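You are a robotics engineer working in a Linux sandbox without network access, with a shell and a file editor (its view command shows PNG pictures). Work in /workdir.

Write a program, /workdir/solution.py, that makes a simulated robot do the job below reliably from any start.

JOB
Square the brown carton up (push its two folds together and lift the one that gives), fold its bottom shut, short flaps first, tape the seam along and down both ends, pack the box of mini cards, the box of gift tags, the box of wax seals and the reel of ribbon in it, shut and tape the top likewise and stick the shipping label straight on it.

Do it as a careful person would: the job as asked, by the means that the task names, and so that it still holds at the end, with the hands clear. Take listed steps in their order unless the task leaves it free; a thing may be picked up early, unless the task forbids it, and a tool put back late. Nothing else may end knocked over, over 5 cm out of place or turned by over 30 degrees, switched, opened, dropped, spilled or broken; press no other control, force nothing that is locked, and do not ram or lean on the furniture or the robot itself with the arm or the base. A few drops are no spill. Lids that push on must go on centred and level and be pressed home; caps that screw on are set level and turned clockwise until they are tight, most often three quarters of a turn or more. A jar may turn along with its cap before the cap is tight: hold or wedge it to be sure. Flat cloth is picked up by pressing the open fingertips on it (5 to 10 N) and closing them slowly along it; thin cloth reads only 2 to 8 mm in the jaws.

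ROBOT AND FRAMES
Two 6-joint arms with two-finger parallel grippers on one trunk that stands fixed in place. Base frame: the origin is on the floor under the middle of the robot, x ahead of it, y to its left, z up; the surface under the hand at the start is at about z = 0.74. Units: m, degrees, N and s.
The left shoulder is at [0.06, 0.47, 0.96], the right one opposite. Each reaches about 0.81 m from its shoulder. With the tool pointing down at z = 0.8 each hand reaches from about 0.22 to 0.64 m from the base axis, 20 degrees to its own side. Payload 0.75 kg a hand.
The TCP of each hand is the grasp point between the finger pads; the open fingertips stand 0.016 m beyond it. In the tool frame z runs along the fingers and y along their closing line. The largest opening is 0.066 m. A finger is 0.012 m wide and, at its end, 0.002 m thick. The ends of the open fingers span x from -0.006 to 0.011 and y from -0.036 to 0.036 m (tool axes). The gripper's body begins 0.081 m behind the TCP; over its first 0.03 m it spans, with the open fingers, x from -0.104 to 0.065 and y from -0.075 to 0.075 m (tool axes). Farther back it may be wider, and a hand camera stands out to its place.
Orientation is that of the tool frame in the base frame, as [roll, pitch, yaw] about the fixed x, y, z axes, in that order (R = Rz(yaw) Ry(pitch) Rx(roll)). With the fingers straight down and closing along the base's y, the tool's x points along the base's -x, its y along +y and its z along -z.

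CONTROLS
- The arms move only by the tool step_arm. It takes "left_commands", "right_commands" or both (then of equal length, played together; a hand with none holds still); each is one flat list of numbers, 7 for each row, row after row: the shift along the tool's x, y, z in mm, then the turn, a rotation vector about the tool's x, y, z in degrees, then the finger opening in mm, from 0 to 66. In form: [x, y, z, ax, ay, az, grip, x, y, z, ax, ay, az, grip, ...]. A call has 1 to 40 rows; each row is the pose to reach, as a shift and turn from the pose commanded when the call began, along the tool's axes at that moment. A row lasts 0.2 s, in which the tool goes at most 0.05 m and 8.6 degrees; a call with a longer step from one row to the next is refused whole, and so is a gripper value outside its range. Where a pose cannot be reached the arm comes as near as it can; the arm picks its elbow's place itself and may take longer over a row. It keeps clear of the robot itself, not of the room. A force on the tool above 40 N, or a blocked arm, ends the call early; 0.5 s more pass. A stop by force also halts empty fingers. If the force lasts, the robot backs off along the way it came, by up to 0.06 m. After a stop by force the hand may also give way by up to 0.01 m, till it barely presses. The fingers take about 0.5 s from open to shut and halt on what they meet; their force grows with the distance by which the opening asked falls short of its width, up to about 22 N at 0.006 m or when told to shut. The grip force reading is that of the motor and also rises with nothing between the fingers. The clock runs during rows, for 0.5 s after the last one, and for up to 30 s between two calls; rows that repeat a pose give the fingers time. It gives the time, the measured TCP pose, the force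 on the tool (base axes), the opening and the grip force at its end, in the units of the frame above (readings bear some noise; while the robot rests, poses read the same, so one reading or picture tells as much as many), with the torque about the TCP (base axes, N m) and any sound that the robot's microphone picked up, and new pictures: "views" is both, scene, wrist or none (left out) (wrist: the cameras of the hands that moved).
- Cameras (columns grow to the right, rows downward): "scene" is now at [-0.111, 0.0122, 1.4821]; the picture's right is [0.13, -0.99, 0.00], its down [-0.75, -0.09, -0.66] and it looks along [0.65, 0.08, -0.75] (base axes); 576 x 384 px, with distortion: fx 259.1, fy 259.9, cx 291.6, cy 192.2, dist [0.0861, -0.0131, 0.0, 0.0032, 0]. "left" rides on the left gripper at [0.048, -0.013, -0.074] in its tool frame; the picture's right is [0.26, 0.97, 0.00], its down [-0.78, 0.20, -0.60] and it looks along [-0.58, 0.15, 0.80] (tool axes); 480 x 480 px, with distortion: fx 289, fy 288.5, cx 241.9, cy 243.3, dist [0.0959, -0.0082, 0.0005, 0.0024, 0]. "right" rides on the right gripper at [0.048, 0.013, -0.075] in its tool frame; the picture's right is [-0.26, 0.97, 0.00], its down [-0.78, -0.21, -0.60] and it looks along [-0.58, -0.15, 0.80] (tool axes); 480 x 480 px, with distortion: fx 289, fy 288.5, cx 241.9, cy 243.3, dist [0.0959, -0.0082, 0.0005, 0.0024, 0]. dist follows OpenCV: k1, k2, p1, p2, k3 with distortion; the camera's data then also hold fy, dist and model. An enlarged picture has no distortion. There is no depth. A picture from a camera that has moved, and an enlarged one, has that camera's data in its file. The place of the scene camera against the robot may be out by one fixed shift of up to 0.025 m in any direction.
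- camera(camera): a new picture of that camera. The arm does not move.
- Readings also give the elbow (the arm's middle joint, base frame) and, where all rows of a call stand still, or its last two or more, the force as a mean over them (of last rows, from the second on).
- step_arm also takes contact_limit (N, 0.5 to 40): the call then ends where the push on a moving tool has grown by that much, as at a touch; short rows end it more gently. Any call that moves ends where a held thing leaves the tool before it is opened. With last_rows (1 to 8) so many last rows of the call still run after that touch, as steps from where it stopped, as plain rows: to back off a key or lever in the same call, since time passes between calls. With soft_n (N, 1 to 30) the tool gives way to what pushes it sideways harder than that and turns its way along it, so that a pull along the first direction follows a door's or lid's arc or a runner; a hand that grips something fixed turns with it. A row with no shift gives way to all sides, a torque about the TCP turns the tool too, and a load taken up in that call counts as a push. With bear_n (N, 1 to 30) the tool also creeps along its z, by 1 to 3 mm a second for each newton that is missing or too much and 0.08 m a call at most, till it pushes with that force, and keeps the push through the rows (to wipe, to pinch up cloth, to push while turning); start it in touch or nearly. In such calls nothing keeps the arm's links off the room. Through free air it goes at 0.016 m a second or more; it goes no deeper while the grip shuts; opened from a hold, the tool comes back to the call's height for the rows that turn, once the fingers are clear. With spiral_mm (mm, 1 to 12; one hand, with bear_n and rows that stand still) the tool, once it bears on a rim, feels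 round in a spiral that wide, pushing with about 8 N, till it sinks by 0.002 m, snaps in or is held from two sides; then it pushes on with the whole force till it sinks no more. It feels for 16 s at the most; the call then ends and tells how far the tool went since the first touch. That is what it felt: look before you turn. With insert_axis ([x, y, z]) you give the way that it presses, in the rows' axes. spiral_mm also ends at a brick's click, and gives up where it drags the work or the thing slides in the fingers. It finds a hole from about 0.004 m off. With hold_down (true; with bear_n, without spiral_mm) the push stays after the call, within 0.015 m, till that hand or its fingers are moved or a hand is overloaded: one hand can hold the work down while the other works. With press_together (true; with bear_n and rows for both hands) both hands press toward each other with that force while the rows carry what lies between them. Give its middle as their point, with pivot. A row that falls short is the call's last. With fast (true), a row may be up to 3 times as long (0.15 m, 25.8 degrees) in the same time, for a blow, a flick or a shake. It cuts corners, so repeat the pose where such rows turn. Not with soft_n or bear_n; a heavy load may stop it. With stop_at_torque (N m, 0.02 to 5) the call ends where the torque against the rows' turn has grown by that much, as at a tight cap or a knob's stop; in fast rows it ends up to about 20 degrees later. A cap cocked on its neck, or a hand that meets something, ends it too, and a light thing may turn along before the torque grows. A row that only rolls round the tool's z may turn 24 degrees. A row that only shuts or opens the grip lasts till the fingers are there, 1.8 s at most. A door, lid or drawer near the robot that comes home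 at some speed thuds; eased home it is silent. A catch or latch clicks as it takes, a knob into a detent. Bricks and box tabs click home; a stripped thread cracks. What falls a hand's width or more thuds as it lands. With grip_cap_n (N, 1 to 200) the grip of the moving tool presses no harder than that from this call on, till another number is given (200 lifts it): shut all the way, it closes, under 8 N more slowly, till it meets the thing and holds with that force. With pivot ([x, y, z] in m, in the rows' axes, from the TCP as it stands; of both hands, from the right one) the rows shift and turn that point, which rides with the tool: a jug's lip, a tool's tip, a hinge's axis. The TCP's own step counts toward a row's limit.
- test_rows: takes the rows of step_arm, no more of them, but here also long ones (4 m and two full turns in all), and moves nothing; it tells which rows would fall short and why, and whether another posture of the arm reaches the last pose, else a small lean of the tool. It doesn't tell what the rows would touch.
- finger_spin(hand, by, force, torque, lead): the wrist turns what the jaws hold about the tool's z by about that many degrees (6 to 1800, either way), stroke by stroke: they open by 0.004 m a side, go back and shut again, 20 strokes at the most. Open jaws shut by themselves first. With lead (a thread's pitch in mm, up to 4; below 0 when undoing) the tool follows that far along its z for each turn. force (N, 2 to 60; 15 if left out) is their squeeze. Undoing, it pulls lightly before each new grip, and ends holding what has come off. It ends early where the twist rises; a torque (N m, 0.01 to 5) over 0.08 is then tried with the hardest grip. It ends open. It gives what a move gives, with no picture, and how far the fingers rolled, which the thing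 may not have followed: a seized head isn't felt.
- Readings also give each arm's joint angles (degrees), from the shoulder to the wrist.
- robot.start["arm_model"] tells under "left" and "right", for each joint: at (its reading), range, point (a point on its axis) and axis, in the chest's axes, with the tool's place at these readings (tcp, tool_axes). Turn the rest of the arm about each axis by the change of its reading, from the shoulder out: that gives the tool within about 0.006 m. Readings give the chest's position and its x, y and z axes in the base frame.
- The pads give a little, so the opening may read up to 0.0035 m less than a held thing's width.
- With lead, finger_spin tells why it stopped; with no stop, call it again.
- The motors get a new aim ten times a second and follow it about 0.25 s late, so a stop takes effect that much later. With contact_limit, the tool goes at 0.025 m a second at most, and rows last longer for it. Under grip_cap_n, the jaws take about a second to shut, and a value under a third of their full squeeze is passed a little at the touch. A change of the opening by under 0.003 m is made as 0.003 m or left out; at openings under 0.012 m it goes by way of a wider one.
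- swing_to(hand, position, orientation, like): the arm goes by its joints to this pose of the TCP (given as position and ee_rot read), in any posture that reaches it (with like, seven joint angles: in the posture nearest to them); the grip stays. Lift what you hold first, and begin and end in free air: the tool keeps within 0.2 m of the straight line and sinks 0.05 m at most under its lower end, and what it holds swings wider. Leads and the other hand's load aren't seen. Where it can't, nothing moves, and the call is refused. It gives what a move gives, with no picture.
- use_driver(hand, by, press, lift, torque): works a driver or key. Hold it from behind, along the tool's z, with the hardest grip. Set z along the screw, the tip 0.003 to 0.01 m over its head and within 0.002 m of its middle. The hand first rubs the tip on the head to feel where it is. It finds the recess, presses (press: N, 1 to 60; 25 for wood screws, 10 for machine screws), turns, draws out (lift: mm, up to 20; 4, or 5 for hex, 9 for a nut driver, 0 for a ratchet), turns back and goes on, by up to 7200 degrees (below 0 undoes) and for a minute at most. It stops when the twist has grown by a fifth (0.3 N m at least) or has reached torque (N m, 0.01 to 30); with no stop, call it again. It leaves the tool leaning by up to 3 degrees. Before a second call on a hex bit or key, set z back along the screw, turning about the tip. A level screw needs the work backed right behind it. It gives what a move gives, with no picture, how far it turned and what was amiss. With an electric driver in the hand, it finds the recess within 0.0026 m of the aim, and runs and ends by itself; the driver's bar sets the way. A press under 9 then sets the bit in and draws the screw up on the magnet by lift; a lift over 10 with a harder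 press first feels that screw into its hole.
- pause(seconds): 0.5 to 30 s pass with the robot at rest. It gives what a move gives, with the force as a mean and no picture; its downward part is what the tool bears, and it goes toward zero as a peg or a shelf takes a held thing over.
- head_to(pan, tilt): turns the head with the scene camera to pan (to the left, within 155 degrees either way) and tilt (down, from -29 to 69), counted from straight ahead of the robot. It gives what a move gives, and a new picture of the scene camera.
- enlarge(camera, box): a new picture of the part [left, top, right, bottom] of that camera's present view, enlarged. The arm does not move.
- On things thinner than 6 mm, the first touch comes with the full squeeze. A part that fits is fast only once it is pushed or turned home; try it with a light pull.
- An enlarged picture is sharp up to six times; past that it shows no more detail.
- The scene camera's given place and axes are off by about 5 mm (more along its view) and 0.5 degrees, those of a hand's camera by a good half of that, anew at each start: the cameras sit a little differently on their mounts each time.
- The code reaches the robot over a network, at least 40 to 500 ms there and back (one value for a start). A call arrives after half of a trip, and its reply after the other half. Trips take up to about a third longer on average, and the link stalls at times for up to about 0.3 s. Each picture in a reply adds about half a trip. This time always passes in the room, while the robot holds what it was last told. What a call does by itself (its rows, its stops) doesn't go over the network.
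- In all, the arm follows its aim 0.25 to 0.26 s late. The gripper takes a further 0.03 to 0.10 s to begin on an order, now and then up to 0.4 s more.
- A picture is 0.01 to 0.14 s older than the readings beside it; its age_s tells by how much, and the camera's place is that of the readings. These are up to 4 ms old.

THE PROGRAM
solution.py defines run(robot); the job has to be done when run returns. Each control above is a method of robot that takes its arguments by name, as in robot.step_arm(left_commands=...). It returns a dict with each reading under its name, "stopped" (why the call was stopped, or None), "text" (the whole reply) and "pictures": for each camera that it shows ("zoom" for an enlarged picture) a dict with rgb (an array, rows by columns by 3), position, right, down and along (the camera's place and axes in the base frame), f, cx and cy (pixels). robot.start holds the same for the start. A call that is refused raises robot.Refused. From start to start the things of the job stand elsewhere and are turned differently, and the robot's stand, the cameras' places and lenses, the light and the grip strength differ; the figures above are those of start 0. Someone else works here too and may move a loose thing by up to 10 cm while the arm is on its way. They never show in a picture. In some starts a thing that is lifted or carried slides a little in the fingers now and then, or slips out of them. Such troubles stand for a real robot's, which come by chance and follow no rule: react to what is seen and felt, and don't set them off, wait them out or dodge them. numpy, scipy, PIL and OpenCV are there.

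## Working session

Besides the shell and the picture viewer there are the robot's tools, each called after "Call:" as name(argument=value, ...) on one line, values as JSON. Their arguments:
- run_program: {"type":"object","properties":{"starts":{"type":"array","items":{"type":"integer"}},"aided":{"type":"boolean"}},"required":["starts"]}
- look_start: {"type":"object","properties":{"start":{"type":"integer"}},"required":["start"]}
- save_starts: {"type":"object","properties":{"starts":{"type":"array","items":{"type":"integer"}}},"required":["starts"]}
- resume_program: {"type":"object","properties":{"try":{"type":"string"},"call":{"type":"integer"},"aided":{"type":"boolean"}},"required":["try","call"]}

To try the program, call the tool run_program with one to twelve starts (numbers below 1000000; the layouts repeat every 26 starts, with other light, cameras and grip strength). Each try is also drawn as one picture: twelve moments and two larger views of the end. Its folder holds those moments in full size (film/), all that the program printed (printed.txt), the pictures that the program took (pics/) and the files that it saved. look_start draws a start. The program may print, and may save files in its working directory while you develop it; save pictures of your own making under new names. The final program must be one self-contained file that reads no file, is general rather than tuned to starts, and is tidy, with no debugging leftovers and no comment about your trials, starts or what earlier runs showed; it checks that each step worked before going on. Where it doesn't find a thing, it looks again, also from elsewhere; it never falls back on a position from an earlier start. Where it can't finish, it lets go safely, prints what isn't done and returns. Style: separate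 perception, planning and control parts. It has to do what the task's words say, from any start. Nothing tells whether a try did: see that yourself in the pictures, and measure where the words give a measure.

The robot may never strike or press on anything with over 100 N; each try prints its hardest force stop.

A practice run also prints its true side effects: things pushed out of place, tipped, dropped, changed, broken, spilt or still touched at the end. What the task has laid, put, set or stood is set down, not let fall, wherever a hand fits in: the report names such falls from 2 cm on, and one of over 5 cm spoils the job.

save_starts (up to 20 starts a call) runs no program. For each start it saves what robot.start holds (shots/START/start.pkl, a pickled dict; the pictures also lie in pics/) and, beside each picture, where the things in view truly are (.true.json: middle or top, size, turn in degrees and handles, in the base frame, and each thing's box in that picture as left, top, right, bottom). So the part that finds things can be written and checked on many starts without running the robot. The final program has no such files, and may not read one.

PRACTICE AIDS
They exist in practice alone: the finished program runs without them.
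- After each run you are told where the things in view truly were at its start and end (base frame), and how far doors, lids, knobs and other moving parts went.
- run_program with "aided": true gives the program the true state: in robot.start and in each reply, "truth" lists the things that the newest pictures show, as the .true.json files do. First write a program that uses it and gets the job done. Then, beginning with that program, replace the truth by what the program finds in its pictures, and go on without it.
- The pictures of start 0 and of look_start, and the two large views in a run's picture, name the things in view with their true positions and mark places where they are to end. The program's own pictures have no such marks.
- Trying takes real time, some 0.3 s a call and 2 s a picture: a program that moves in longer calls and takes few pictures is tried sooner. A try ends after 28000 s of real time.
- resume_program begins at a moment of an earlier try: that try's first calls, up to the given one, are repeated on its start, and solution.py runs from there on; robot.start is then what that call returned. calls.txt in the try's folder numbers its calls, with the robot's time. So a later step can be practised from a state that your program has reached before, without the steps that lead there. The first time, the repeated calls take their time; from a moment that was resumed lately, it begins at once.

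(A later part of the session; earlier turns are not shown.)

```bash
cd /workdir; cat dev/base.py dev/motion.py dev/eyes.py
```

```text
import contextlib
import itertools

import numpy as np
import cv2
from scipy.ndimage import map_coordinates
from scipy.optimize import least_squares, minimize
from scipy.spatial.transform import Rotation

X, Y, Z = np.eye(3)
TABLE = 0.74


class Trouble(Exception):
    """A step has not worked."""


class Stopped(Trouble):
    """An arm has not got to the end of its move."""


class Slipped(Stopped):
    """What a hand held has left it."""


def vec(*a):
    return np.array(a, float)


def unit(v):
    v = np.asarray(v, float)
    return v / np.linalg.norm(v)


def rot(axis, degrees):
    return from_rotvec(unit(axis) * degrees)


def rotvec(R):
    return np.degrees(Rotation.from_matrix(R).as_rotvec())


def from_rotvec(v):
    return cv2.Rodrigues(np.radians(np.asarray(v, float)))[0]


def cos(degrees):
    return np.cos(np.radians(degrees))


def sin(degrees):
    return np.sin(np.radians(degrees))


def norm(v):
    return np.linalg.norm(v, axis=-1)


def ramp(x, low, high):
    return np.clip((x - low) / (high - low), 0, 1)


def wrap(a, period=360.0):
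    return (a + period / 2) % period - period / 2


def heading(degrees):
    return vec(cos(degrees), sin(degrees), 0)


def bearing(v):
    return np.degrees(np.arctan2(v[1], v[0]))


def tool_axes(z, x=None, y=None):
    """Tool orientation with the fingers along z and x (or y) as near as can be to the given way."""
    z = unit(z)
    if x is not None:
        y = unit(np.cross(z, x))
    else:
        y = unit(y - z * (np.asarray(y) @ z))
    return np.column_stack([np.cross(y, z), y, z])


class Pose:
    def __init__(self, p, R=None):
        self.p = np.array(p, float)
        self.R = np.eye(3) if R is None else np.array(R, float)

    def __matmul__(self, other):
        if isinstance(other, Pose):
            return Pose(self.p + self.R @ other.p, self.R @ other.R)
        return self.p + np.asarray(other, float) @ self.R.T

    def inv(self):
        return Pose(-self.R.T @ self.p, self.R.T)

    def shifted(self, d):
        return Pose(self.p + d, self.R)

    def turned(self, axis, degrees, about=None):
        R = rot(axis, degrees)
        about = self.p if about is None else about
        return Pose(about + R @ (self.p - about), R @ self.R)

    def toward(self, other, s):
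        return Pose(self.p + s * (other.p - self.p), self.R @ from_rotvec(s * rotvec(self.R.T @ other.R)))

    def __repr__(self):
        return 'P(%s z%s x%s)' % (np.round(self.p, 4), np.round(self.R[:, 2], 3), np.round(self.R[:, 0], 3))


def nudge(x):
    """The pose of a small shift (m) and turn (degrees), given as six numbers."""
    return Pose(x[:3], from_rotvec(x[3:]))


def level(x, y, z, yaw):
    return Pose(vec(x, y, z), rot(Z, yaw))


def yaw_of(pose):
    return bearing(pose.R[:, 0])


SIDES = ('left', 'right')
SHOULDER = {'left': vec(0.06, 0.47, 0.9601), 'right': vec(0.06, -0.47, 0.9601)}
SIGN = {'left': -1.0, 'right': 1.0}
UPPER, UPPER_BEND, FORE, HAND, STRETCH = 0.3059, 11.3, 0.30, 0.1997, 0.598
LIMITS = np.array([[-175, 175], [-104, 70], [2, 178], [-175, 175], [-105, 126], [-175, 175]], float)
TIP, TIP_HALF = vec(0.0025, 0, 0.016), 0.0065


def chain(side, q):
    """The elbow, the wrist and the tool's pose for joint angles q (the six that move)."""
    s = SIGN[side]
    R1 = rot(Z, s * q[0])
    elbow = SHOULDER[side] + R1 @ rot(Y, q[1] + UPPER_BEND) @ (UPPER * Z)
    R3 = R1 @ rot(Y, q[1] + q[2])
    wrist = elbow + R3 @ (FORE * Z)
    R6 = R3 @ rot(Z, s * q[3]) @ rot(Y, q[4]) @ rot(Z, s * q[5])
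    return elbow, wrist, Pose(wrist + HAND * R6[:, 2], R6)


def reach_of(side, pose):
    """From the shoulder to the wrist."""
    return pose.p - HAND * pose.R[:, 2] - SHOULDER[side]


def solve(side, pose, like=None):
    """Joint angles for a tool pose, with the wrist bent the way that is nearest to like."""
    s, w = SIGN[side], reach_of(side, pose)
    d = np.clip(norm(w), 0.05, STRETCH)
    lean = np.degrees(np.arctan2(np.hypot(w[0], w[1]), w[2]) - np.arccos((UPPER ** 2 + d * d - FORE ** 2) / (2 * UPPER * d)))
    bend = 180 - np.degrees(np.arccos((UPPER ** 2 + FORE ** 2 - d * d) / (2 * UPPER * FORE)))
    q0, q1, q2 = s * bearing(w), lean - UPPER_BEND, bend + UPPER_BEND
    M = (rot(Z, s * q0) @ rot(Y, q1 + q2)).T @ pose.R
    q3, q5 = s * bearing(M[:2, 2]), s * bearing(vec(-M[2, 0], M[2, 1]))
    q4 = np.degrees(np.arccos(np.clip(M[2, 2], -1, 1)))
    if like is not None and abs(wrap(q3 - like[3])) > 90:
        q3, q4, q5 = wrap(q3 + 180), -q4, wrap(q5 + 180)
    return vec(q0, q1, q2, q3, q4, q5)


def posture(side, poses):
    """The better of the wrist's two ways through these poses: its slack and the first joint angles.

    Slack is degrees to the nearest joint limit, or as many half millimetres to full stretch."""
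    ways = []
    for q in (np.zeros(6), vec(0, 0, 0, 180, 0, 0)):
        path = []
        for pose in poses:
            q = solve(side, pose, q)
            path.append(path[-1] + wrap(q - path[-1]) if path else q)
        ways.append((np.minimum(path - LIMITS[:, 0], LIMITS[:, 1] - path).min(0), path[0]))
    margins, q = max(ways, key=lambda way: min(way[0][3:].min(), 40) - 0.01 * abs(way[1][3]))
    return min(margins.min(), min(2000 * (STRETCH - norm(reach_of(side, pose))) for pose in poses)), q


def slack(side, *poses):
    return posture(side, poses)[0]


def pointing(pitch, azimuth, roll=0.0):
    """Tool orientation with the fingers dipped by pitch toward azimuth; at no roll the hand's camera is underneath."""
    return rot(Z, azimuth) @ rot(Y, 90 + pitch) @ rot(Z, roll)


def tip_at(point, R):
    return Pose(point - R @ TIP, R)


class Arm:
    """Turns the pose that is wanted of one arm into the pose to command, allowing for its sag and friction."""

    def __init__(self, side, pose, sent, joints):
        self.side, self.goal, self.sent, self.joints = side, pose, sent, joints
        self.trim, self.drag = Pose(np.zeros(3)), np.zeros(2)

    def aim(self, goal, zero):
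        q = solve(self.side, Pose(goal.p + self.trim.p, self.trim.R @ goal.R), self.joints)
        self.drag = np.clip(self.drag + (q - self.joints)[1:3] / 0.2, -1, 1)
        self.joints = q
        elbow, wrist, tool = chain(self.side, q)
        moment = 8.1 * elbow + 11.9 * wrist + 0.81 * tool.R[:, 2] - 20 * SHOULDER[self.side]
        load = moment @ heading(SIGN[self.side] * q[0])
        lead = vec(0.55 + 0.07 * abs(load), 0.45) * self.drag - vec(0.085 * load, 0.05)
        return chain(self.side, q - zero + vec(0, *lead, 0, 0, 0))[2]


class Rig:
    """The robot, commanded and read in true poses of the base frame."""

    def __init__(self, robot):
        self.robot, self.last, self.calibration = robot, robot.start, Calibration()
        self.arm, self.heard = {}, ''
        self.grip = {s: 1000 * self.width(s) for s in SIDES}
        for s in SIDES:
            self.restart(s)

    def restart(self, side):
        self.arm[side] = Arm(side, self.pose(side), self.reading(side), self.joints(side) + self.calibration.zero[side])

    def reading(self, side):
        return Pose(self.last[side + '_position'], Rotation.from_euler('xyz', self.last[side + '_ee_rot'], degrees=True).as_matrix())

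    def pose(self, side):
        return self.calibration.correction(side, self.joints(side)) @ self.reading(side)

    def tip(self, side):
        return self.pose(side) @ TIP

    def goal(self, side):
        return self.arm[side].goal

    def joints(self, side):
        return np.delete(np.array(self.last[side + '_joint angles'], float), 2)

    def force(self, side):
        return np.array(self.last[side + '_force'], float)

    def width(self, side):
        return self.last[side + '_grip_width']

    def call(self, name, **args):
        try:
            reply = getattr(self.robot, name)(**args)
        except self.robot.Refused as refusal:
            raise Trouble('the robot refused a move (%s)' % refusal)
        if 'left_position' in reply:
            self.last = reply
        self.heard += ' '.join(line for line in reply['text'].split('\n') if 'heard' in line)
        return reply

    def swing(self, side, pose, *then):
        """A move by the joints, through free air, into a posture that also suits the poses to follow."""
        arm = Arm(side, pose, None, posture(side, (pose,) + then)[1])
        arm.drag = np.sign(arm.joints - self.arm[side].joints)[1:3]
        arm.sent = arm.aim(pose, self.calibration.zero[side])
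        reply = self.call('swing_to', hand=side, position=arm.sent.p.tolist(), like=np.insert(arm.joints, 2, 0.0).tolist(),
                          orientation=Rotation.from_matrix(arm.sent.R).as_euler('xyz', degrees=True).tolist())
        self.arm[side] = arm
        self.check(reply, [side])

    def check(self, reply, sides):
        if reply['stopped'] or 'out of reach' in reply['text']:
            for s in sides:
                trim = self.arm[s].trim
                self.restart(s)
                self.arm[s].trim = trim
            why = reply['stopped'] or 'out of reach'
            raise (Slipped if 'left the tool' in why else Stopped)('an arm was stopped: ' + why.split(';')[0])

    def play(self, tracks, **options):
        """Sends rows: tracks maps a side to a list of (pose, opening), one for each row."""
        rows, sent = [], {s: self.arm[s].sent for s in tracks}
        for s in tracks:
            self.arm[s].joints[3] = self.joints(s)[3]
        for step in zip(*tracks.values()):
            aims = {s: self.arm[s].aim(pose, self.calibration.zero[s]) for s, (pose, _) in zip(tracks, step)}
            parts = 1 + int(max(max(norm(aims[s].p - sent[s].p) / 0.047, norm(rotvec(aims[s].R @ sent[s].R.T)) / 8.2) for s in aims))
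            rows += [{s: (sent[s].toward(aims[s], k / parts), *row) for s, row in zip(tracks, step)} for k in range(1, parts + 1)]
            sent = aims
        for i in range(0, len(rows), 40):
            args = {}
            for s in tracks:
                back, numbers = self.arm[s].sent.inv(), []
                for pose, _, grip in (row[s] for row in rows[i:i + 40]):
                    numbers += [*(1000 * (back @ pose).p), *rotvec((back @ pose).R), np.clip(grip, 0, 66)]
                args[s + '_commands'] = [round(float(v), 3) for v in numbers]
            reply = self.call('step_arm', **args, **options)
            for s, row in rows[i:i + 40][-1].items():
                self.arm[s].sent, self.arm[s].goal, self.grip[s] = row
            self.check(reply, tracks)

    def go(self, ways, speed=0.18, spin=38.0, grip=None, rest=0, **options):
        """Moves hands through way points, which are reached together: ways maps a side to a pose or a list of poses."""
        ways = {s: w if isinstance(w, list) else [w] for s, w in ways.items()}
        legs = max(len(w) for w in ways.values())
        ways = {s: [self.goal(s)] + w + [w[-1]] * (legs - len(w)) for s, w in ways.items()}
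        stops = []
        for i in range(legs):
            rows = np.ceil(max(max(norm(w[i + 1].p - w[i].p) / speed, norm(rotvec(w[i].R.T @ w[i + 1].R)) / spin, 1e-3) / 0.2
                               for w in ways.values()))
            stops += [(i, k / rows) for k in np.arange(1, rows + 1)]
        stops += stops[-1:] * rest
        self.play({s: [(w[i].toward(w[i + 1], t), self.grip[s] if grip is None else grip) for i, t in stops]
                   for s, w in ways.items()}, **options)

    def settle(self, *sides):
        """In free air: takes what the hands still lack of their goals into the trim, and makes it up."""
        for _ in range(3):
            off = [s for s in sides if norm(self.tip(s) - self.goal(s) @ TIP) > 0.002]
            for s in off:
                arm, now = self.arm[s], self.pose(s)
                arm.trim = Pose(arm.trim.p + 0.85 * (arm.goal.p - now.p), arm.goal.R @ now.R.T @ arm.trim.R)
            if off:
                self.go({s: self.goal(s) for s in off})

    def jaws(self, side, opening, **options):
        goal = self.goal(side)
        for _ in range(3):
            with contextlib.suppress(Slipped):
                return self.go({side: goal}, grip=opening, rest=1, **options)


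class Eyes:
    """Takes pictures and puts the calibration on them."""

    def __init__(self, rig):
        self.rig, self.white, self.frame = rig, None, None

    def placed(self, name, view):
        view.pose = self.rig.calibration.camera(name, view.pose, self.rig.joints(name) if name in SIDES else None)
        return view

    def scene(self):
        view = View(self.rig.call('head_to', pan=0, tilt=48)['pictures']['scene'])
        self.white, self.frame = view.white, view
        return self.placed('scene', view)

    def close_up(self, point, radius):
        """An enlarged view from the scene camera of what lies within radius of a point."""
        (u, v), half = self.frame.project(point), max(radius * self.frame.scale(point), 32)
        height, width = self.frame.light.shape
        box = [int(max(u - 1.5 * half, 0)), int(max(v - half, 0)), int(min(u + 1.5 * half, width)), int(min(v + half, height))]
        return self.placed('scene', View(self.rig.call('enlarge', camera='scene', box=box)['pictures']['zoom'], self.white))

    def hand(self, side):
        return self.placed(side, View(self.rig.call('camera', camera=side)['pictures'][side]))
```

```bash
cd /workdir; cat dev/plan.py dev/dbg.py; cat exp/a23.py exp/a2.py exp/a3.py
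```

```text
HAND_CAMERA = {s: Pose(vec(0.048, 0.013 * SIGN[s], -0.074), tool_axes(vec(-0.58, -0.15 * SIGN[s], 0.8), x=vec(-0.26 * SIGN[s], 0.97, 0)))
               for s in SIDES}


def parked(side):
    return Pose(vec(0.25, -0.42 * SIGN[side], 1.1), pointing(90, 15 * SIGN[side]))


def toward(side, point):
    """The azimuth from an arm's shoulder to a point."""
    return bearing(point - SHOULDER[side])


def camera_on(side, point, R, distance):
    """The hand's pose, turned as R, from which its camera looks at a point."""
    return Pose(point - R @ (HAND_CAMERA[side] @ (distance * Z)), R)


def calibration_poses(side, middle, count=8):
    """Poses that look at the flat carton with the wrist's joints as different as can be."""
    options = []
    distance = np.clip(norm(middle - SHOULDER[side]) - 0.38, 0.33, 0.44)
    for pitch, turn, roll in itertools.product((30, 50, 70, 90, 108), range(-60, 61, 20), range(-150, 151, 30)):
        pose = camera_on(side, middle, pointing(pitch, toward(side, middle) + turn, roll), distance)
        q = solve(side, pose)
        if (pose.R @ HAND_CAMERA[side].R)[2, 2] < -0.64 and pose.p[2] > 0.92 and pose.p[0] > 0.25 and abs(q[3]) < 100 \
                and q[4] > 15 and slack(side, pose) > 20:
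            options.append((q[3:] * (1, 2, 0.6), pose))
    chosen = options[:1]
    while len(chosen) < min(count, len(options)):
        chosen.append(max(options, key=lambda o: min(norm(o[0] - c[0]) for c in chosen)))
    return [pose for _, pose in sorted(chosen, key=lambda c: c[0][2])]


SITE, PACKING_SITE = vec(0.355, -0.04, -50.0), vec(0.352, 0.0, -50.0)


def stop_pose(front, back, lift, pitch):
    """The left fingertips, by their lower edge, at the near fold of the lying carton; front is the frame of its front wall."""
    R = pointing(pitch, yaw_of(front))
    return tip_at(front @ vec(-LONG / 2 - 0.012 - back, 0, lift) - TIP_HALF * R[:, 0], R)


def lift_pose(front, angle, radius, lift=0.0):
    """The right fingertips on the wall that rises."""
    point = vec(LONG / 2 + radius * cos(angle) + 0.006, 0, radius * sin(angle) + 0.003 + lift)
    return tip_at(front @ point, pointing(66, yaw_of(front) + 180))


def flap_pinch(carton, back, bend):
    """The left hand on the back bottom flap, which it bends outward."""
    hinge = carton @ Pose(vec(-0.015, -SHORT / 2 - CARD / 2, -DEEP / 2), rot(X, -bend))
    R = tool_axes(vec(sin(32), 0, cos(32)), x=Z)
    return hinge @ Pose(-0.057 * Z - back * R[:, 2], R)


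def standing_up(start, site):
    """The carton's poses from lying to hanging upside down a little above the site."""
    end = Pose(vec(*site[:2], TABLE + DEEP / 2 + FLAP), rot(Z, site[2]) @ rot(X, 180))
    poses = []
    for t in np.linspace(0, 1, 11):
        pose = Pose(start.p + t * (end.p - start.p), rot(Z, t * wrap(site[2] - yaw_of(start))) @ start.R @ rot(X, -90 * t))
        pose.p[2] = TABLE + 0.073 * cos(90 * t) + 0.1205 * sin(90 * t) + 0.04 * min(1, 4 * t)
        poses.append(pose)
    return poses


def short_flap_pose(rim, side, angle, radius=0.052, gap=0.004):
    """A fingertip on the outside of a short flap; rim is the frame of the carton's upper rim, with x along the seam."""
    inward = -SIGN[side] * X
    point = -inward * LONG / 2 + (radius * cos(angle) + gap * sin(angle) - 0.009) * Z + (radius * sin(angle) - gap * cos(angle)) * inward
    return rim @ tip_at(point, pointing(32, 90 + 90 * SIGN[side]))


def pliers_pose(rim, side, up):
    """The open jaws over a short wall and its flap."""
    options = [rim @ tip_at(vec(SIGN[side] * (LONG / 2 - 0.008), -0.012 * way, up - CARD), tool_axes(vec(0, -way * sin(3), -cos(3)), x=way * Y))
               for way in (1, -1)]
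    return min(options, key=lambda pose: abs(solve(side, pose)[5]))


def long_flap_pose(rim, side, inward, up, along=0.0):
    """A fingertip on the outside of a long flap, so far inward of and above its hinge."""
    pitch, turn = (35, 25) if side == 'left' else (35, 0)
    return rim @ tip_at(vec(along, -SIGN[side] * (SHORT / 2 - inward), up), pointing(pitch, SIGN[side] * 90 + turn))


def gun_pose(rim, along, up, lean=3.0, across=0.0, turn=0.0, cant=0.0):
    """The tape gun with its roller's axle at this place over the seam, and its handle leaning ahead."""
    x = -(cos(lean) * Z + sin(lean) * X)
    R = rot(Z, turn) @ rot(X, cant) @ np.column_stack([x, np.cross(Y, x), Y])
    return rim @ Pose(vec(along, across, up + CARD) - R @ ROLLER, R)


def hold_pose(rim, along, across, up, turn=-62):
    """The left fingertips on the shut long flaps."""
    return rim @ tip_at(vec(along, across, up + CARD + 0.005), pointing(33, turn))


PINCH = 0.01 * Z


def gun_lifted(gun, rise, pitch, held=vec(-0.068, HANDLE[1], -0.011)):
    """The hand on a point of the lying gun's handle, when that is raised about the gun's nose by so many degrees."""
    raised = Pose(np.zeros(3)).turned(Y, rise, vec(ROLLER[0], HANDLE[1], -0.025))
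    return gun @ Pose(raised @ held, pointing(pitch, 0)) @ Pose(-PINCH)


def gun_shown(pitch):
    """The hand that shows the hanging gun to the scene camera."""
    return Pose(vec(0.42, -0.32, 1.14), pointing(pitch, 55))


AXLE = 0.012 * Z


def turning_over(start, site):
    """The carton's poses from standing upside down to standing upright on the site, turned about a line through its short walls."""
    aside = vec(0.375, -0.01, -82)
    steps = [(start, 0, 0.1085), (start, 0, 0.135), (aside, 0, 0.14)] \
        + [(aside, angle, np.interp(angle, (0, 40, 100, 180), (0.14, 0.155, 0.145, 0.095))) for angle in range(10, 181, 10)] \
        + [(site, 180, 0.09), (site, 180, 0.064)]
    return [Pose(vec(*place[:2], TABLE + height), rot(Z, place[2]) @ rot(X, 180 - angle)) @ Pose(-AXLE) for place, angle, height in steps]


def turning_pose(carton, side, gap):
    """The left fingertip as a pivot on one short wall, or both right fingertips on the other, turning with the carton."""
    point = carton @ (AXLE + SIGN[side] * (LONG / 2 + CARD + gap) * X)
    if side == 'left':
        R = pointing(44, yaw_of(carton) - 36)
        return tip_at(point + TIP_HALF * R[:, 0], R)
    lean = 40 * carton.R[2, 2]
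    return tip_at(point + TIP_HALF * abs(sin(lean)) * carton.R[:, 0], carton.R @ tool_axes(vec(-cos(lean), 0, -sin(lean)), x=-Z))


def spread_pose(rim, side, long, angle, gap=0.005, radius=0.05):
    """A fingertip on the inside of a short or long flap that leans outward by angle."""
    out = SIGN[side] * (-Y if long else X)
    point = out * (SHORT if long else LONG) / 2 + rot(np.cross(Z, out), angle) @ (radius * Z - gap * out)
    pitch, turn = {'left': ((68, 0), (62, -20)), 'right': ((68, 180), (62, 90))}[side][long]
    return rim @ tip_at(point, pointing(pitch, turn))


def block(pose, length, width, height):
    """An obstacle that stands on the table under a pose."""
    return level(*pose.p[:2], TABLE, yaw_of(pose)), vec(length / 2, width / 2, height)


DECK = block(Pose(np.zeros(3)), 0.4, 2, 0.095)


def gaps(points, blocks):
    """The distance from each point to the nearest block."""
    return np.min([norm(np.maximum(np.abs(pose.inv() @ points) - half, 0)) for pose, half in blocks], 0)


def clearance(pose, blocks):
    """How far an open hand is from the blocks, taking its fingers, rail and cameras as balls."""
    balls = np.array([(0.0025 - 0.007 * t, s * (0.034 + 0.012 * t), 0.013 - 0.09 * t, 0.003 + 0.015 * t)
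                      for t in np.linspace(0, 1, 8) for s in (1, -1)] + [(0.004, y, -0.095, 0.022) for y in np.linspace(-0.058, 0.058, 5)]
                     + [(-0.087, 0, -0.115, 0.026), (0.052, 0, -0.08, 0.018)])
    return (gaps(pose @ balls[:, :3], blocks) - balls[:, 3]).min()


def comfort(side, *poses):
    """Slack, in which a straight wrist counts as a limit too."""
    return min(slack(side, *poses), min(solve(side, pose)[4] for pose in poses) - 3)


def backed(pose, distance):
    return pose @ Pose(-distance * Z)


def raised(side, pose, height=0.97):
    """The pose high above this one, drawn toward the shoulder as far as reach asks."""
    pose = pose.shifted((height - pose.p[2]) * Z)
    reach = reach_of(side, pose)
    return pose.shifted(min(np.sqrt(0.58 ** 2 - reach[2] ** 2) - norm(reach[:2]), 0) * heading(bearing(reach)))


def grasp(turn, lean, cant=0):
    """The hand on a good, in the frame of the middle of the good's top."""
    return level(0, 0, -0.018, turn) @ tip_at(0.01 * sin(lean) * X, pointing(90 - lean, 0) @ rot(X, cant))


def choose_grasp(name, top, blocks, leans, sides=SIDES):
    """The easiest hand and grasp for a good, or None."""
    options = []
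    for side, turn, lean, cant in itertools.product(sides, range(0, 360, 30 if name == REEL else 180), leans, (0, -9, 9)):
        pose = top @ grasp(turn, lean, cant)
        spare = STRETCH - max(norm(reach_of(side, backed(pose, back))) for back in (0, 0.07))
        room = min(clearance(backed(pose, back), blocks) for back in (0, 0.04)) if spare > 0.012 else 0
        if room > 0.005:
            cost = abs(lean - 2) / 10 + abs(cant) / 4 + 3 * ramp(spare, 0.04, 0.012) + 3 * ramp(room, 0.02, 0.005)
            options.append((cost + abs(solve(side, pose)[5]) / 200, side, (turn, lean, cant)))
    return next(((side, hold) for _, side, hold in sorted(options)
                 if comfort(side, *(backed(top @ grasp(*hold), back) for back in (0.07, 0))) > 12), None)


PACKING = dict(zip(GOODS, (  # place along and across the seam, height of what it lies on, the hand's lean along the seam and its most tilt
    (-0.0255, 0, 0.006, 0, 2), (0.0415, 0, 0.005, 10, 2), (-0.002, 0.032, 0.039, 5, 20), (-0.002, -0.033, 0.039, 5, 20))))


def packing_leans(name):
    return range(-10, PACKING[name][4] + 14, 6)


def packing_pose(rim, name, side, lean):
    """The hand that sets a good, which it holds with this lean, down in the carton."""
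    along, across, floor, slant, tilt = PACKING[name]
    size, options = GOODS[name][0], []
    for way in [np.sign(across)] if across else (1, -1):
        hand = Pose(np.zeros(3), rot(Y, -slant) @ pointing(90 - np.clip(lean - 5, 2, tilt), 90 * way))
        good = hand @ grasp(0, lean).inv()
        corners = good @ (np.array(list(itertools.product((-0.5, 0.5), (-0.5, 0.5), (-1, 0)))) * size)
        middle = corners.mean(0)
        options.append(rim @ hand.shifted(vec(along - middle[0], across - middle[1], floor - DEEP - CARD - corners[:, 2].min())))
    return max(options, key=lambda pose: slack(side, pose))
import os, json, pickle, builtins, warnings, time, traceback, copyreg, io
warnings.filterwarnings('ignore')
np.set_printoptions(precision=4,suppress=True,linewidth=200)
def print(*a,**k):
    with open('log.txt','a') as f: builtins.print(*a,file=f)
def truth_of(reply):
    return {t['name']: t for t in (reply.get('truth') or [])}
def f3(v): return np.round(np.asarray(v,float),4).tolist()
def mm(v): return np.round(1000*np.asarray(v,float),1).tolist()
def pack(o):
    if isinstance(o,dict): return {k:pack(v) for k,v in o.items()}
    if type(o) in (list,tuple): return type(o)(pack(v) for v in o)
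    if isinstance(o,View): return {'__c':'View','K':o.K,'dist':o.dist,'pose':pack(o.pose),'shape':o.light.shape}
    if hasattr(o,'__dict__'): return {'__c':type(o).__name__,**pack(o.__dict__)}
    return o.copy() if isinstance(o,np.ndarray) else o
def unpack(o):
    if isinstance(o,dict):
        d={k:unpack(v) for k,v in o.items() if k!='__c'}
        if '__c' not in o: return d
        c=globals()[o['__c']]; n=c.__new__(c); n.__dict__.update(d)
        if c is View: n.light=np.zeros(d['shape'],np.float32)
        return n
    return type(o)(unpack(v) for v in o) if type(o) in (list,tuple) else o
class DRig(Rig):
    """Rig with logging, and with its state saved at each call so that tries can be resumed."""
    def __init__(self, robot):
        super().__init__(robot)
        os.makedirs('pic',exist_ok=True); self.trace=[]; self.n=0; self.truth=truth_of(robot.start); self.states={}; self.fresh=self.truth
    def resume(self,run,call):
        S=pickle.load(open(f'/workdir/runs/{run}/state.pkl','rb')); self.states={k:v for k,v in S.items() if k<=call}
        st=unpack(S[call]); self.n=call; self.truth={**st['truth'],**self.truth}
        self.__dict__.update(st['rig']); self.job.__dict__.update(st['job']); self.job.eyes.__dict__.update(st['eyes'])
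    def snap(self):
        J=self.job
        self.states[self.n]=pack(dict(rig={k:getattr(self,k) for k in ('arm','grip','calibration','heard')}|{'last':{k:v for k,v in self.last.items() if k not in('pictures','truth','arm_model')}},truth=self.truth,
            job={k:v for k,v in J.__dict__.items() if k not in('rig','eyes')},eyes={k:v for k,v in J.eyes.__dict__.items() if k!='rig'}))
    def dump(self):
        self.snap(); pickle.dump(self.states,open('state.pkl','wb')); pickle.dump(self.trace,open('trace.pkl','wb'))
        if self.trace: print('wall',round(self.trace[-1]['wall']-self.trace[0]['wall']),'s, sim',self.last['t'],'calls',self.n)
    def call(self,name,**a):
        self.snap()
        r=super().call(name,**a); self.n+=1
        self.truth.update(truth_of(r))
        extra=[l for l in r['text'].split('\n') if not l.startswith(('left_','right_','chest','head pan','t:'))]
        extra=[l[:110] for l in extra if l!='taken' and 'joints allow' not in l and not l.startswith(('stops so far','stopped in'))]
        self.trace.append(dict(n=self.n,name=name,args=a,reply={k:v for k,v in r.items() if k!='pictures'},wall=time.time()))
        for c,p in (r.get('pictures') or {}).items():
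            cv2.imwrite(f'pic/{self.n:03d}_{c}.png',p['rgb'][...,::-1]); self.trace[-1].setdefault('pics',{})[c]={k:v for k,v in p.items() if k!='rgb'}
        if r.get('truth'): self.fresh=truth_of(r)
        if (extra and name!='enlarge') or r.get('stopped'): print(f'  #{self.n} {name} stopped={str(r.get("stopped"))[:90]} {extra}')
        return r
    def play(self,tracks,**o):
        for s,t in tracks.items():
            over=max(norm(reach_of(s,P)) for P,_ in t)-STRETCH
            if over>0.002: print(f'  !! #{self.n+1} {s} beyond reach by {over:.3f}')
        return super().play(tracks,**o)
    def show(self,tag='',sides=('left','right')):
        for s in sides:
            m=self.pose(s); c=self.goal(s)
            print(f'#{self.n} {tag} {s[0]} tip={f3(m@TIP)} err={mm(m@TIP-c@TIP)} rerr={np.round(rotvec(m.R@c.R.T),1).tolist()} w={self.width(s)} gf={self.last[s+"_gripper_force"]} q={self.joints(s).round().astype(int).tolist()}')
    def parts(self,tag=''):
        T=self.fresh; c=T.get('brown carton',{})
        print(f'#{self.n}',tag,'carton',c.get('centre'),c.get('yaw'),c.get('tilt'),' '.join(f"{''.join(w[0] for w in k[13:].split()[:2]).replace('bb','Bb').replace('bt','Bt')}={t['now']}" for k,t in sorted(T.items()) if 'now' in t and (t['now']>2 or t['now']<-2)))
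    def look(self,P,radius,tag=None):
        v=self.job.eyes.close_up(np.asarray(P,float),radius)
        if tag is not None: self.parts(tag)
        return v
def experiment(fn,resume=None):
    def run(robot):
        g=DRig(robot); g.job=Job(g)
        if resume: g.resume(*resume)
        try: fn(g,g.job)
        except Exception: print(traceback.format_exc()[-900:])
        finally: g.dump()
    return run
def true_carton(g):
    """frame at the body's centre: x left->right wall, y toward the front wall, z toward the top"""
    T=g.fresh; c=T['brown carton']; F=np.array(c['centre'])
    ax=lambda n: unit(T['brown carton '+n]['axis']) if 'brown carton '+n in T else None
    ez=None
    for n,s in (('left wall',-1),('back wall',-1),('right wall',-1)):
        if ax(n) is not None: ez=s*ax(n); break
    ex=None
    for n,s in (('back bottom flap',1),('front bottom flap',-1),('back top flap',-1),('front top flap',1)):
        if ax(n) is not None: ex=s*ax(n); break
    if ex is None: ex=heading(c['yaw'])
    ex=unit(ex-ez*(ex@ez)); ey=np.cross(ez,ex)
    w=[T['brown carton '+n]['now'] for n in ('left wall','right wall') if 'brown carton '+n in T] or [180-T['brown carton back wall']['now']]
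    a=np.radians(w[0])
    return Pose(F-0.0715*np.sin(a)*ey+0.07*np.cos(a)*ex,np.column_stack([ex,ey,ez])),w[0]
def note(J,tag,x,share):
    g=J.rig
    try:
        C,w=true_carton(g); T=g.fresh; t=f3(T['brown carton']['centre'][:2] if tag=='lying' else C.p[:2])+[round(yaw_of(C),1),w]
        t+=[f"{k.split()[2][0]}{k.split()[3][0]}={v['now']}" for k,v in sorted(T.items()) if 'flap' in k and abs(v['now'])>2]
    except Exception as e: t='no truth'
    print(f'#{g.n}',tag,f3(x[:2]),np.round(x[2:],1).tolist(),round(share,2),'TRUE',*t)

def true_gun(g,guess):
    t=g.fresh['blue tape gun']; c=np.array(t['centre']); h=np.array(t['handles'][0]); tilt=t.get('tilt') or 0
    def f(x):
        R=from_rotvec(x)@guess.R
        return np.concatenate([(R@HANDLE-(h-c))/0.0005,[(np.degrees(np.arccos(np.clip(R[2,2],-1,1)))-tilt)/0.4],x/15])
    return Pose(c,from_rotvec(least_squares(f,np.zeros(3)).x)@guess.R)
def gun_note(g,tag,psi=40):
    T=g.pose('right')
    if 'blue tape gun' not in g.fresh: print(f'#{g.n}',tag,'gun not in view'); return
    G=true_gun(g,T@grip_on_gun(psi).inv()); M=G.inv()@T
    print(f'#{g.n}',tag,'tcp in gun',mm(M.p),'psi',round(np.degrees(np.arctan2(M.R[2,2],M.R[0,2])),1),'y',np.round(M.R[:,1],2).tolist(),'roller',f3(G@ROLLER),'w',g.width('right'))
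    return G
def tape_note(J,tag,s=0.0,radius=0.19):
    g=J.rig; T=g.pose('right'); G0=T@J.grip.inv(); g.look((J.rim.p+G0.p)/2,radius)
    o=f'#{g.n} {tag} kin roller {mm(J.rim.inv()@(G0@ROLLER)-CARD*Z)} w {g.width("right")} F {(J.rim.R.T@g.force("right")).round(0).tolist()}'
    try:
        C,w=true_carton(g); top=level(*C.p[:2],J.rim.p[2]+CARD,yaw_of(C)); o+=f' carton {mm(C.p[:2])} {yaw_of(C):.1f}'
        o+=' '+' '.join(f"{k.split()[2][0]}{k.split()[3][0]}={v['now']}" for k,v in sorted(g.fresh.items()) if 'flap' in k and k.split()[2] in('front','back'))
        G=top.inv()@true_gun(g,G0); o+=f' TRUE roller {mm(G@ROLLER)} beta {np.degrees(np.arcsin(-G.R[0,0])):.1f} side {np.degrees(np.arcsin(G.R[2,2])):.1f} turn {bearing(G.R[:,2])-90+(90-w)*(-1 if J.upright else 1):.1f}'
    except Exception as e: o+=' ?'+str(e)
    print(o,g.heard[-40:]); g.heard=''
def peek(g,J,s=0.103):
    P=J.rim@vec(s,0,-0.04); R=pointing(58,yaw_of(J.rim)+150,0)
    g.swing('right',camera_on('right',P,R,0.2)); g.call('pause',seconds=0.5); J.eyes.hand('right'); J.park('right')

def goods_note(J):
    g=J.rig
    print(' in rim:',*[f"{n.split()[-1]} {mm(J.rim.inv()@np.array(t['centre'])+0.103*Z)} yaw {wrap(t['yaw']-yaw_of(J.rim),180):.0f} tilt {t.get('tilt')};" for n,t in g.fresh.items() if n in GOODS])
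def main(g,J):
    rig,rim=g,J.rim; start=-47
    steps = {'left': ((-0.02,0.048),(0.014, 0.052), (0.034, 0.046), (0.044, 0.036), (0.048, 0.02), (0.048, 0.0)),
             'right': ((-0.02,0.048),(0.012, 0.052), (0.03, 0.046), (0.039, 0.034), (0.04, 0.016), (0.038, -0.002))}
    out = -0.06 * sin(-start) - 0.02
    for s in SIDES:
        rig.swing(s, long_flap_pose(rim, s, out - 0.03, 0.14), *(long_flap_pose(rim, s, *step) for step in steps[s]))
    rig.go({s: long_flap_pose(rim, s, out, 0.052 * cos(start)) for s in SIDES}, grip=0)
    rig.settle(*SIDES); g.look(rim.p,0.17,'start')
    for k in range(6):
        rig.go({s: long_flap_pose(rim, s, *steps[s][k]) for s in SIDES}, speed=0.05)
        print([mm(rim.R.T@(g.tip(s)-g.goal(s)@TIP)) for s in SIDES]); g.look(rim.p,0.17,str(k))
    rig.go({'left': [long_flap_pose(rim, 'left', 0.045, 0.03), long_flap_pose(rim, 'left', 0.03, 0.065)]}, speed=0.1); g.look(rim.p,0.17,'lift')
run=experiment(main,('079_start16',392))
def main(g,J):
    L=g.truth['shipping label']; az=L['yaw']+90; d=heading(az); c=np.array(L['centre'])
    R=pointing(22,az,90); T=lambda s,h: tip_at(c+s*d+h*Z,R)
    print(solve('right',T(-0.03,0)),slack('right',T(-0.03,0)),slack('right',T(-0.1,0)))
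    g.swing('right',T(-0.12,0.12)); g.go({'right':T(-0.08,0.012)},grip=24); g.settle('right'); J.eyes.hand('right')
    g.go({'right':T(-0.03,-0.003)},speed=0.05); g.show('at',['right']); J.eyes.hand('right')
    g.jaws('right',0); g.show('shut',['right']); J.eyes.hand('right'); g.look(c,0.1)
    def lab(): print(g.fresh.get('shipping label'))
    g.go({'right':T(-0.07,0.01)},speed=0.04); J.eyes.hand('right'); lab()
    g.go({'right':T(-0.13,0.04)},speed=0.04); J.eyes.hand('right'); lab(); g.look(c-0.1*d,0.12)
    g.go({'right':T(-0.2,0.12)},speed=0.1); J.eyes.hand('right'); lab(); g.look(c-0.17*d+0.1*Z,0.1); g.show('held',['right'])
    P=tip_at(c-0.15*d+0.1*Z,pointing(30,-90))
    g.swing('left',camera_on('left',c-0.17*d+0.1*Z,pointing(40,-75),0.25)); J.eyes.hand('left')
run=experiment(main,('045_start0',63))
def main(g,J):
    def where(tag):
        g.look((0.37,0.03,0.75),0.25); c=g.fresh.get('brown carton') or g.fresh['brown carton back wall']; print(tag,c['name'],c['centre'],c.get('yaw'))
    c=g.truth['brown carton']; M=vec(*c['centre'][:2],0.7515)+0.07*heading(c['yaw'])
    T=lambda p,h,roll,az=50: tip_at(p+h*Z,pointing(90,az,roll))
    g.swing('right',T(M,0.1,-45)); g.go({'right':T(M,0.02,-45)},grip=66); g.settle('right')
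    g.go({'right':T(M,-0.006,-45)},speed=0.04); g.show('press',['right'])
    g.go({'right':T(M,-0.006,15)},spin=20); g.show('rolled',['right']); where('roll 60')
    M2=M+vec(0.0,-0.04,0)
    g.go({'right':T(M2,-0.006,15)},speed=0.05); g.show('drag',['right']); where('drag -y 4cm')
    g.go({'right':T(M2,-0.014,15)},speed=0.05); g.go({'right':T(M2,-0.014,75)},spin=20); g.show('rolled',['right']); where('hard roll 60')
    g.go({'right':T(M2,0.1,75)}); J.park('right'); where('free')
    c=g.fresh['brown carton']; M=vec(*c['centre'][:2],0.7515)+0.07*heading(c['yaw'])
    U=lambda s,a,h: tip_at(M-SIGN[s]*0.1*heading(90+a)+h*Z,pointing(65,SIGN[s]*60))
    for s in SIDES: g.swing(s,U(s,25,0.1))
    g.go({s:U(s,25,0.02) for s in SIDES},grip=0); g.settle(*SIDES)
    g.go({s:U(s,25,-0.006) for s in SIDES},speed=0.04); g.show('press')
    g.go({s:[U(s,a,-0.006) for a in (10,-5,-25)] for s in SIDES},speed=0.05); g.show('turned')
    g.go({s:U(s,-25,0.1) for s in SIDES}); where('two hands -50')
run=experiment(main,('045_start6',63))
```

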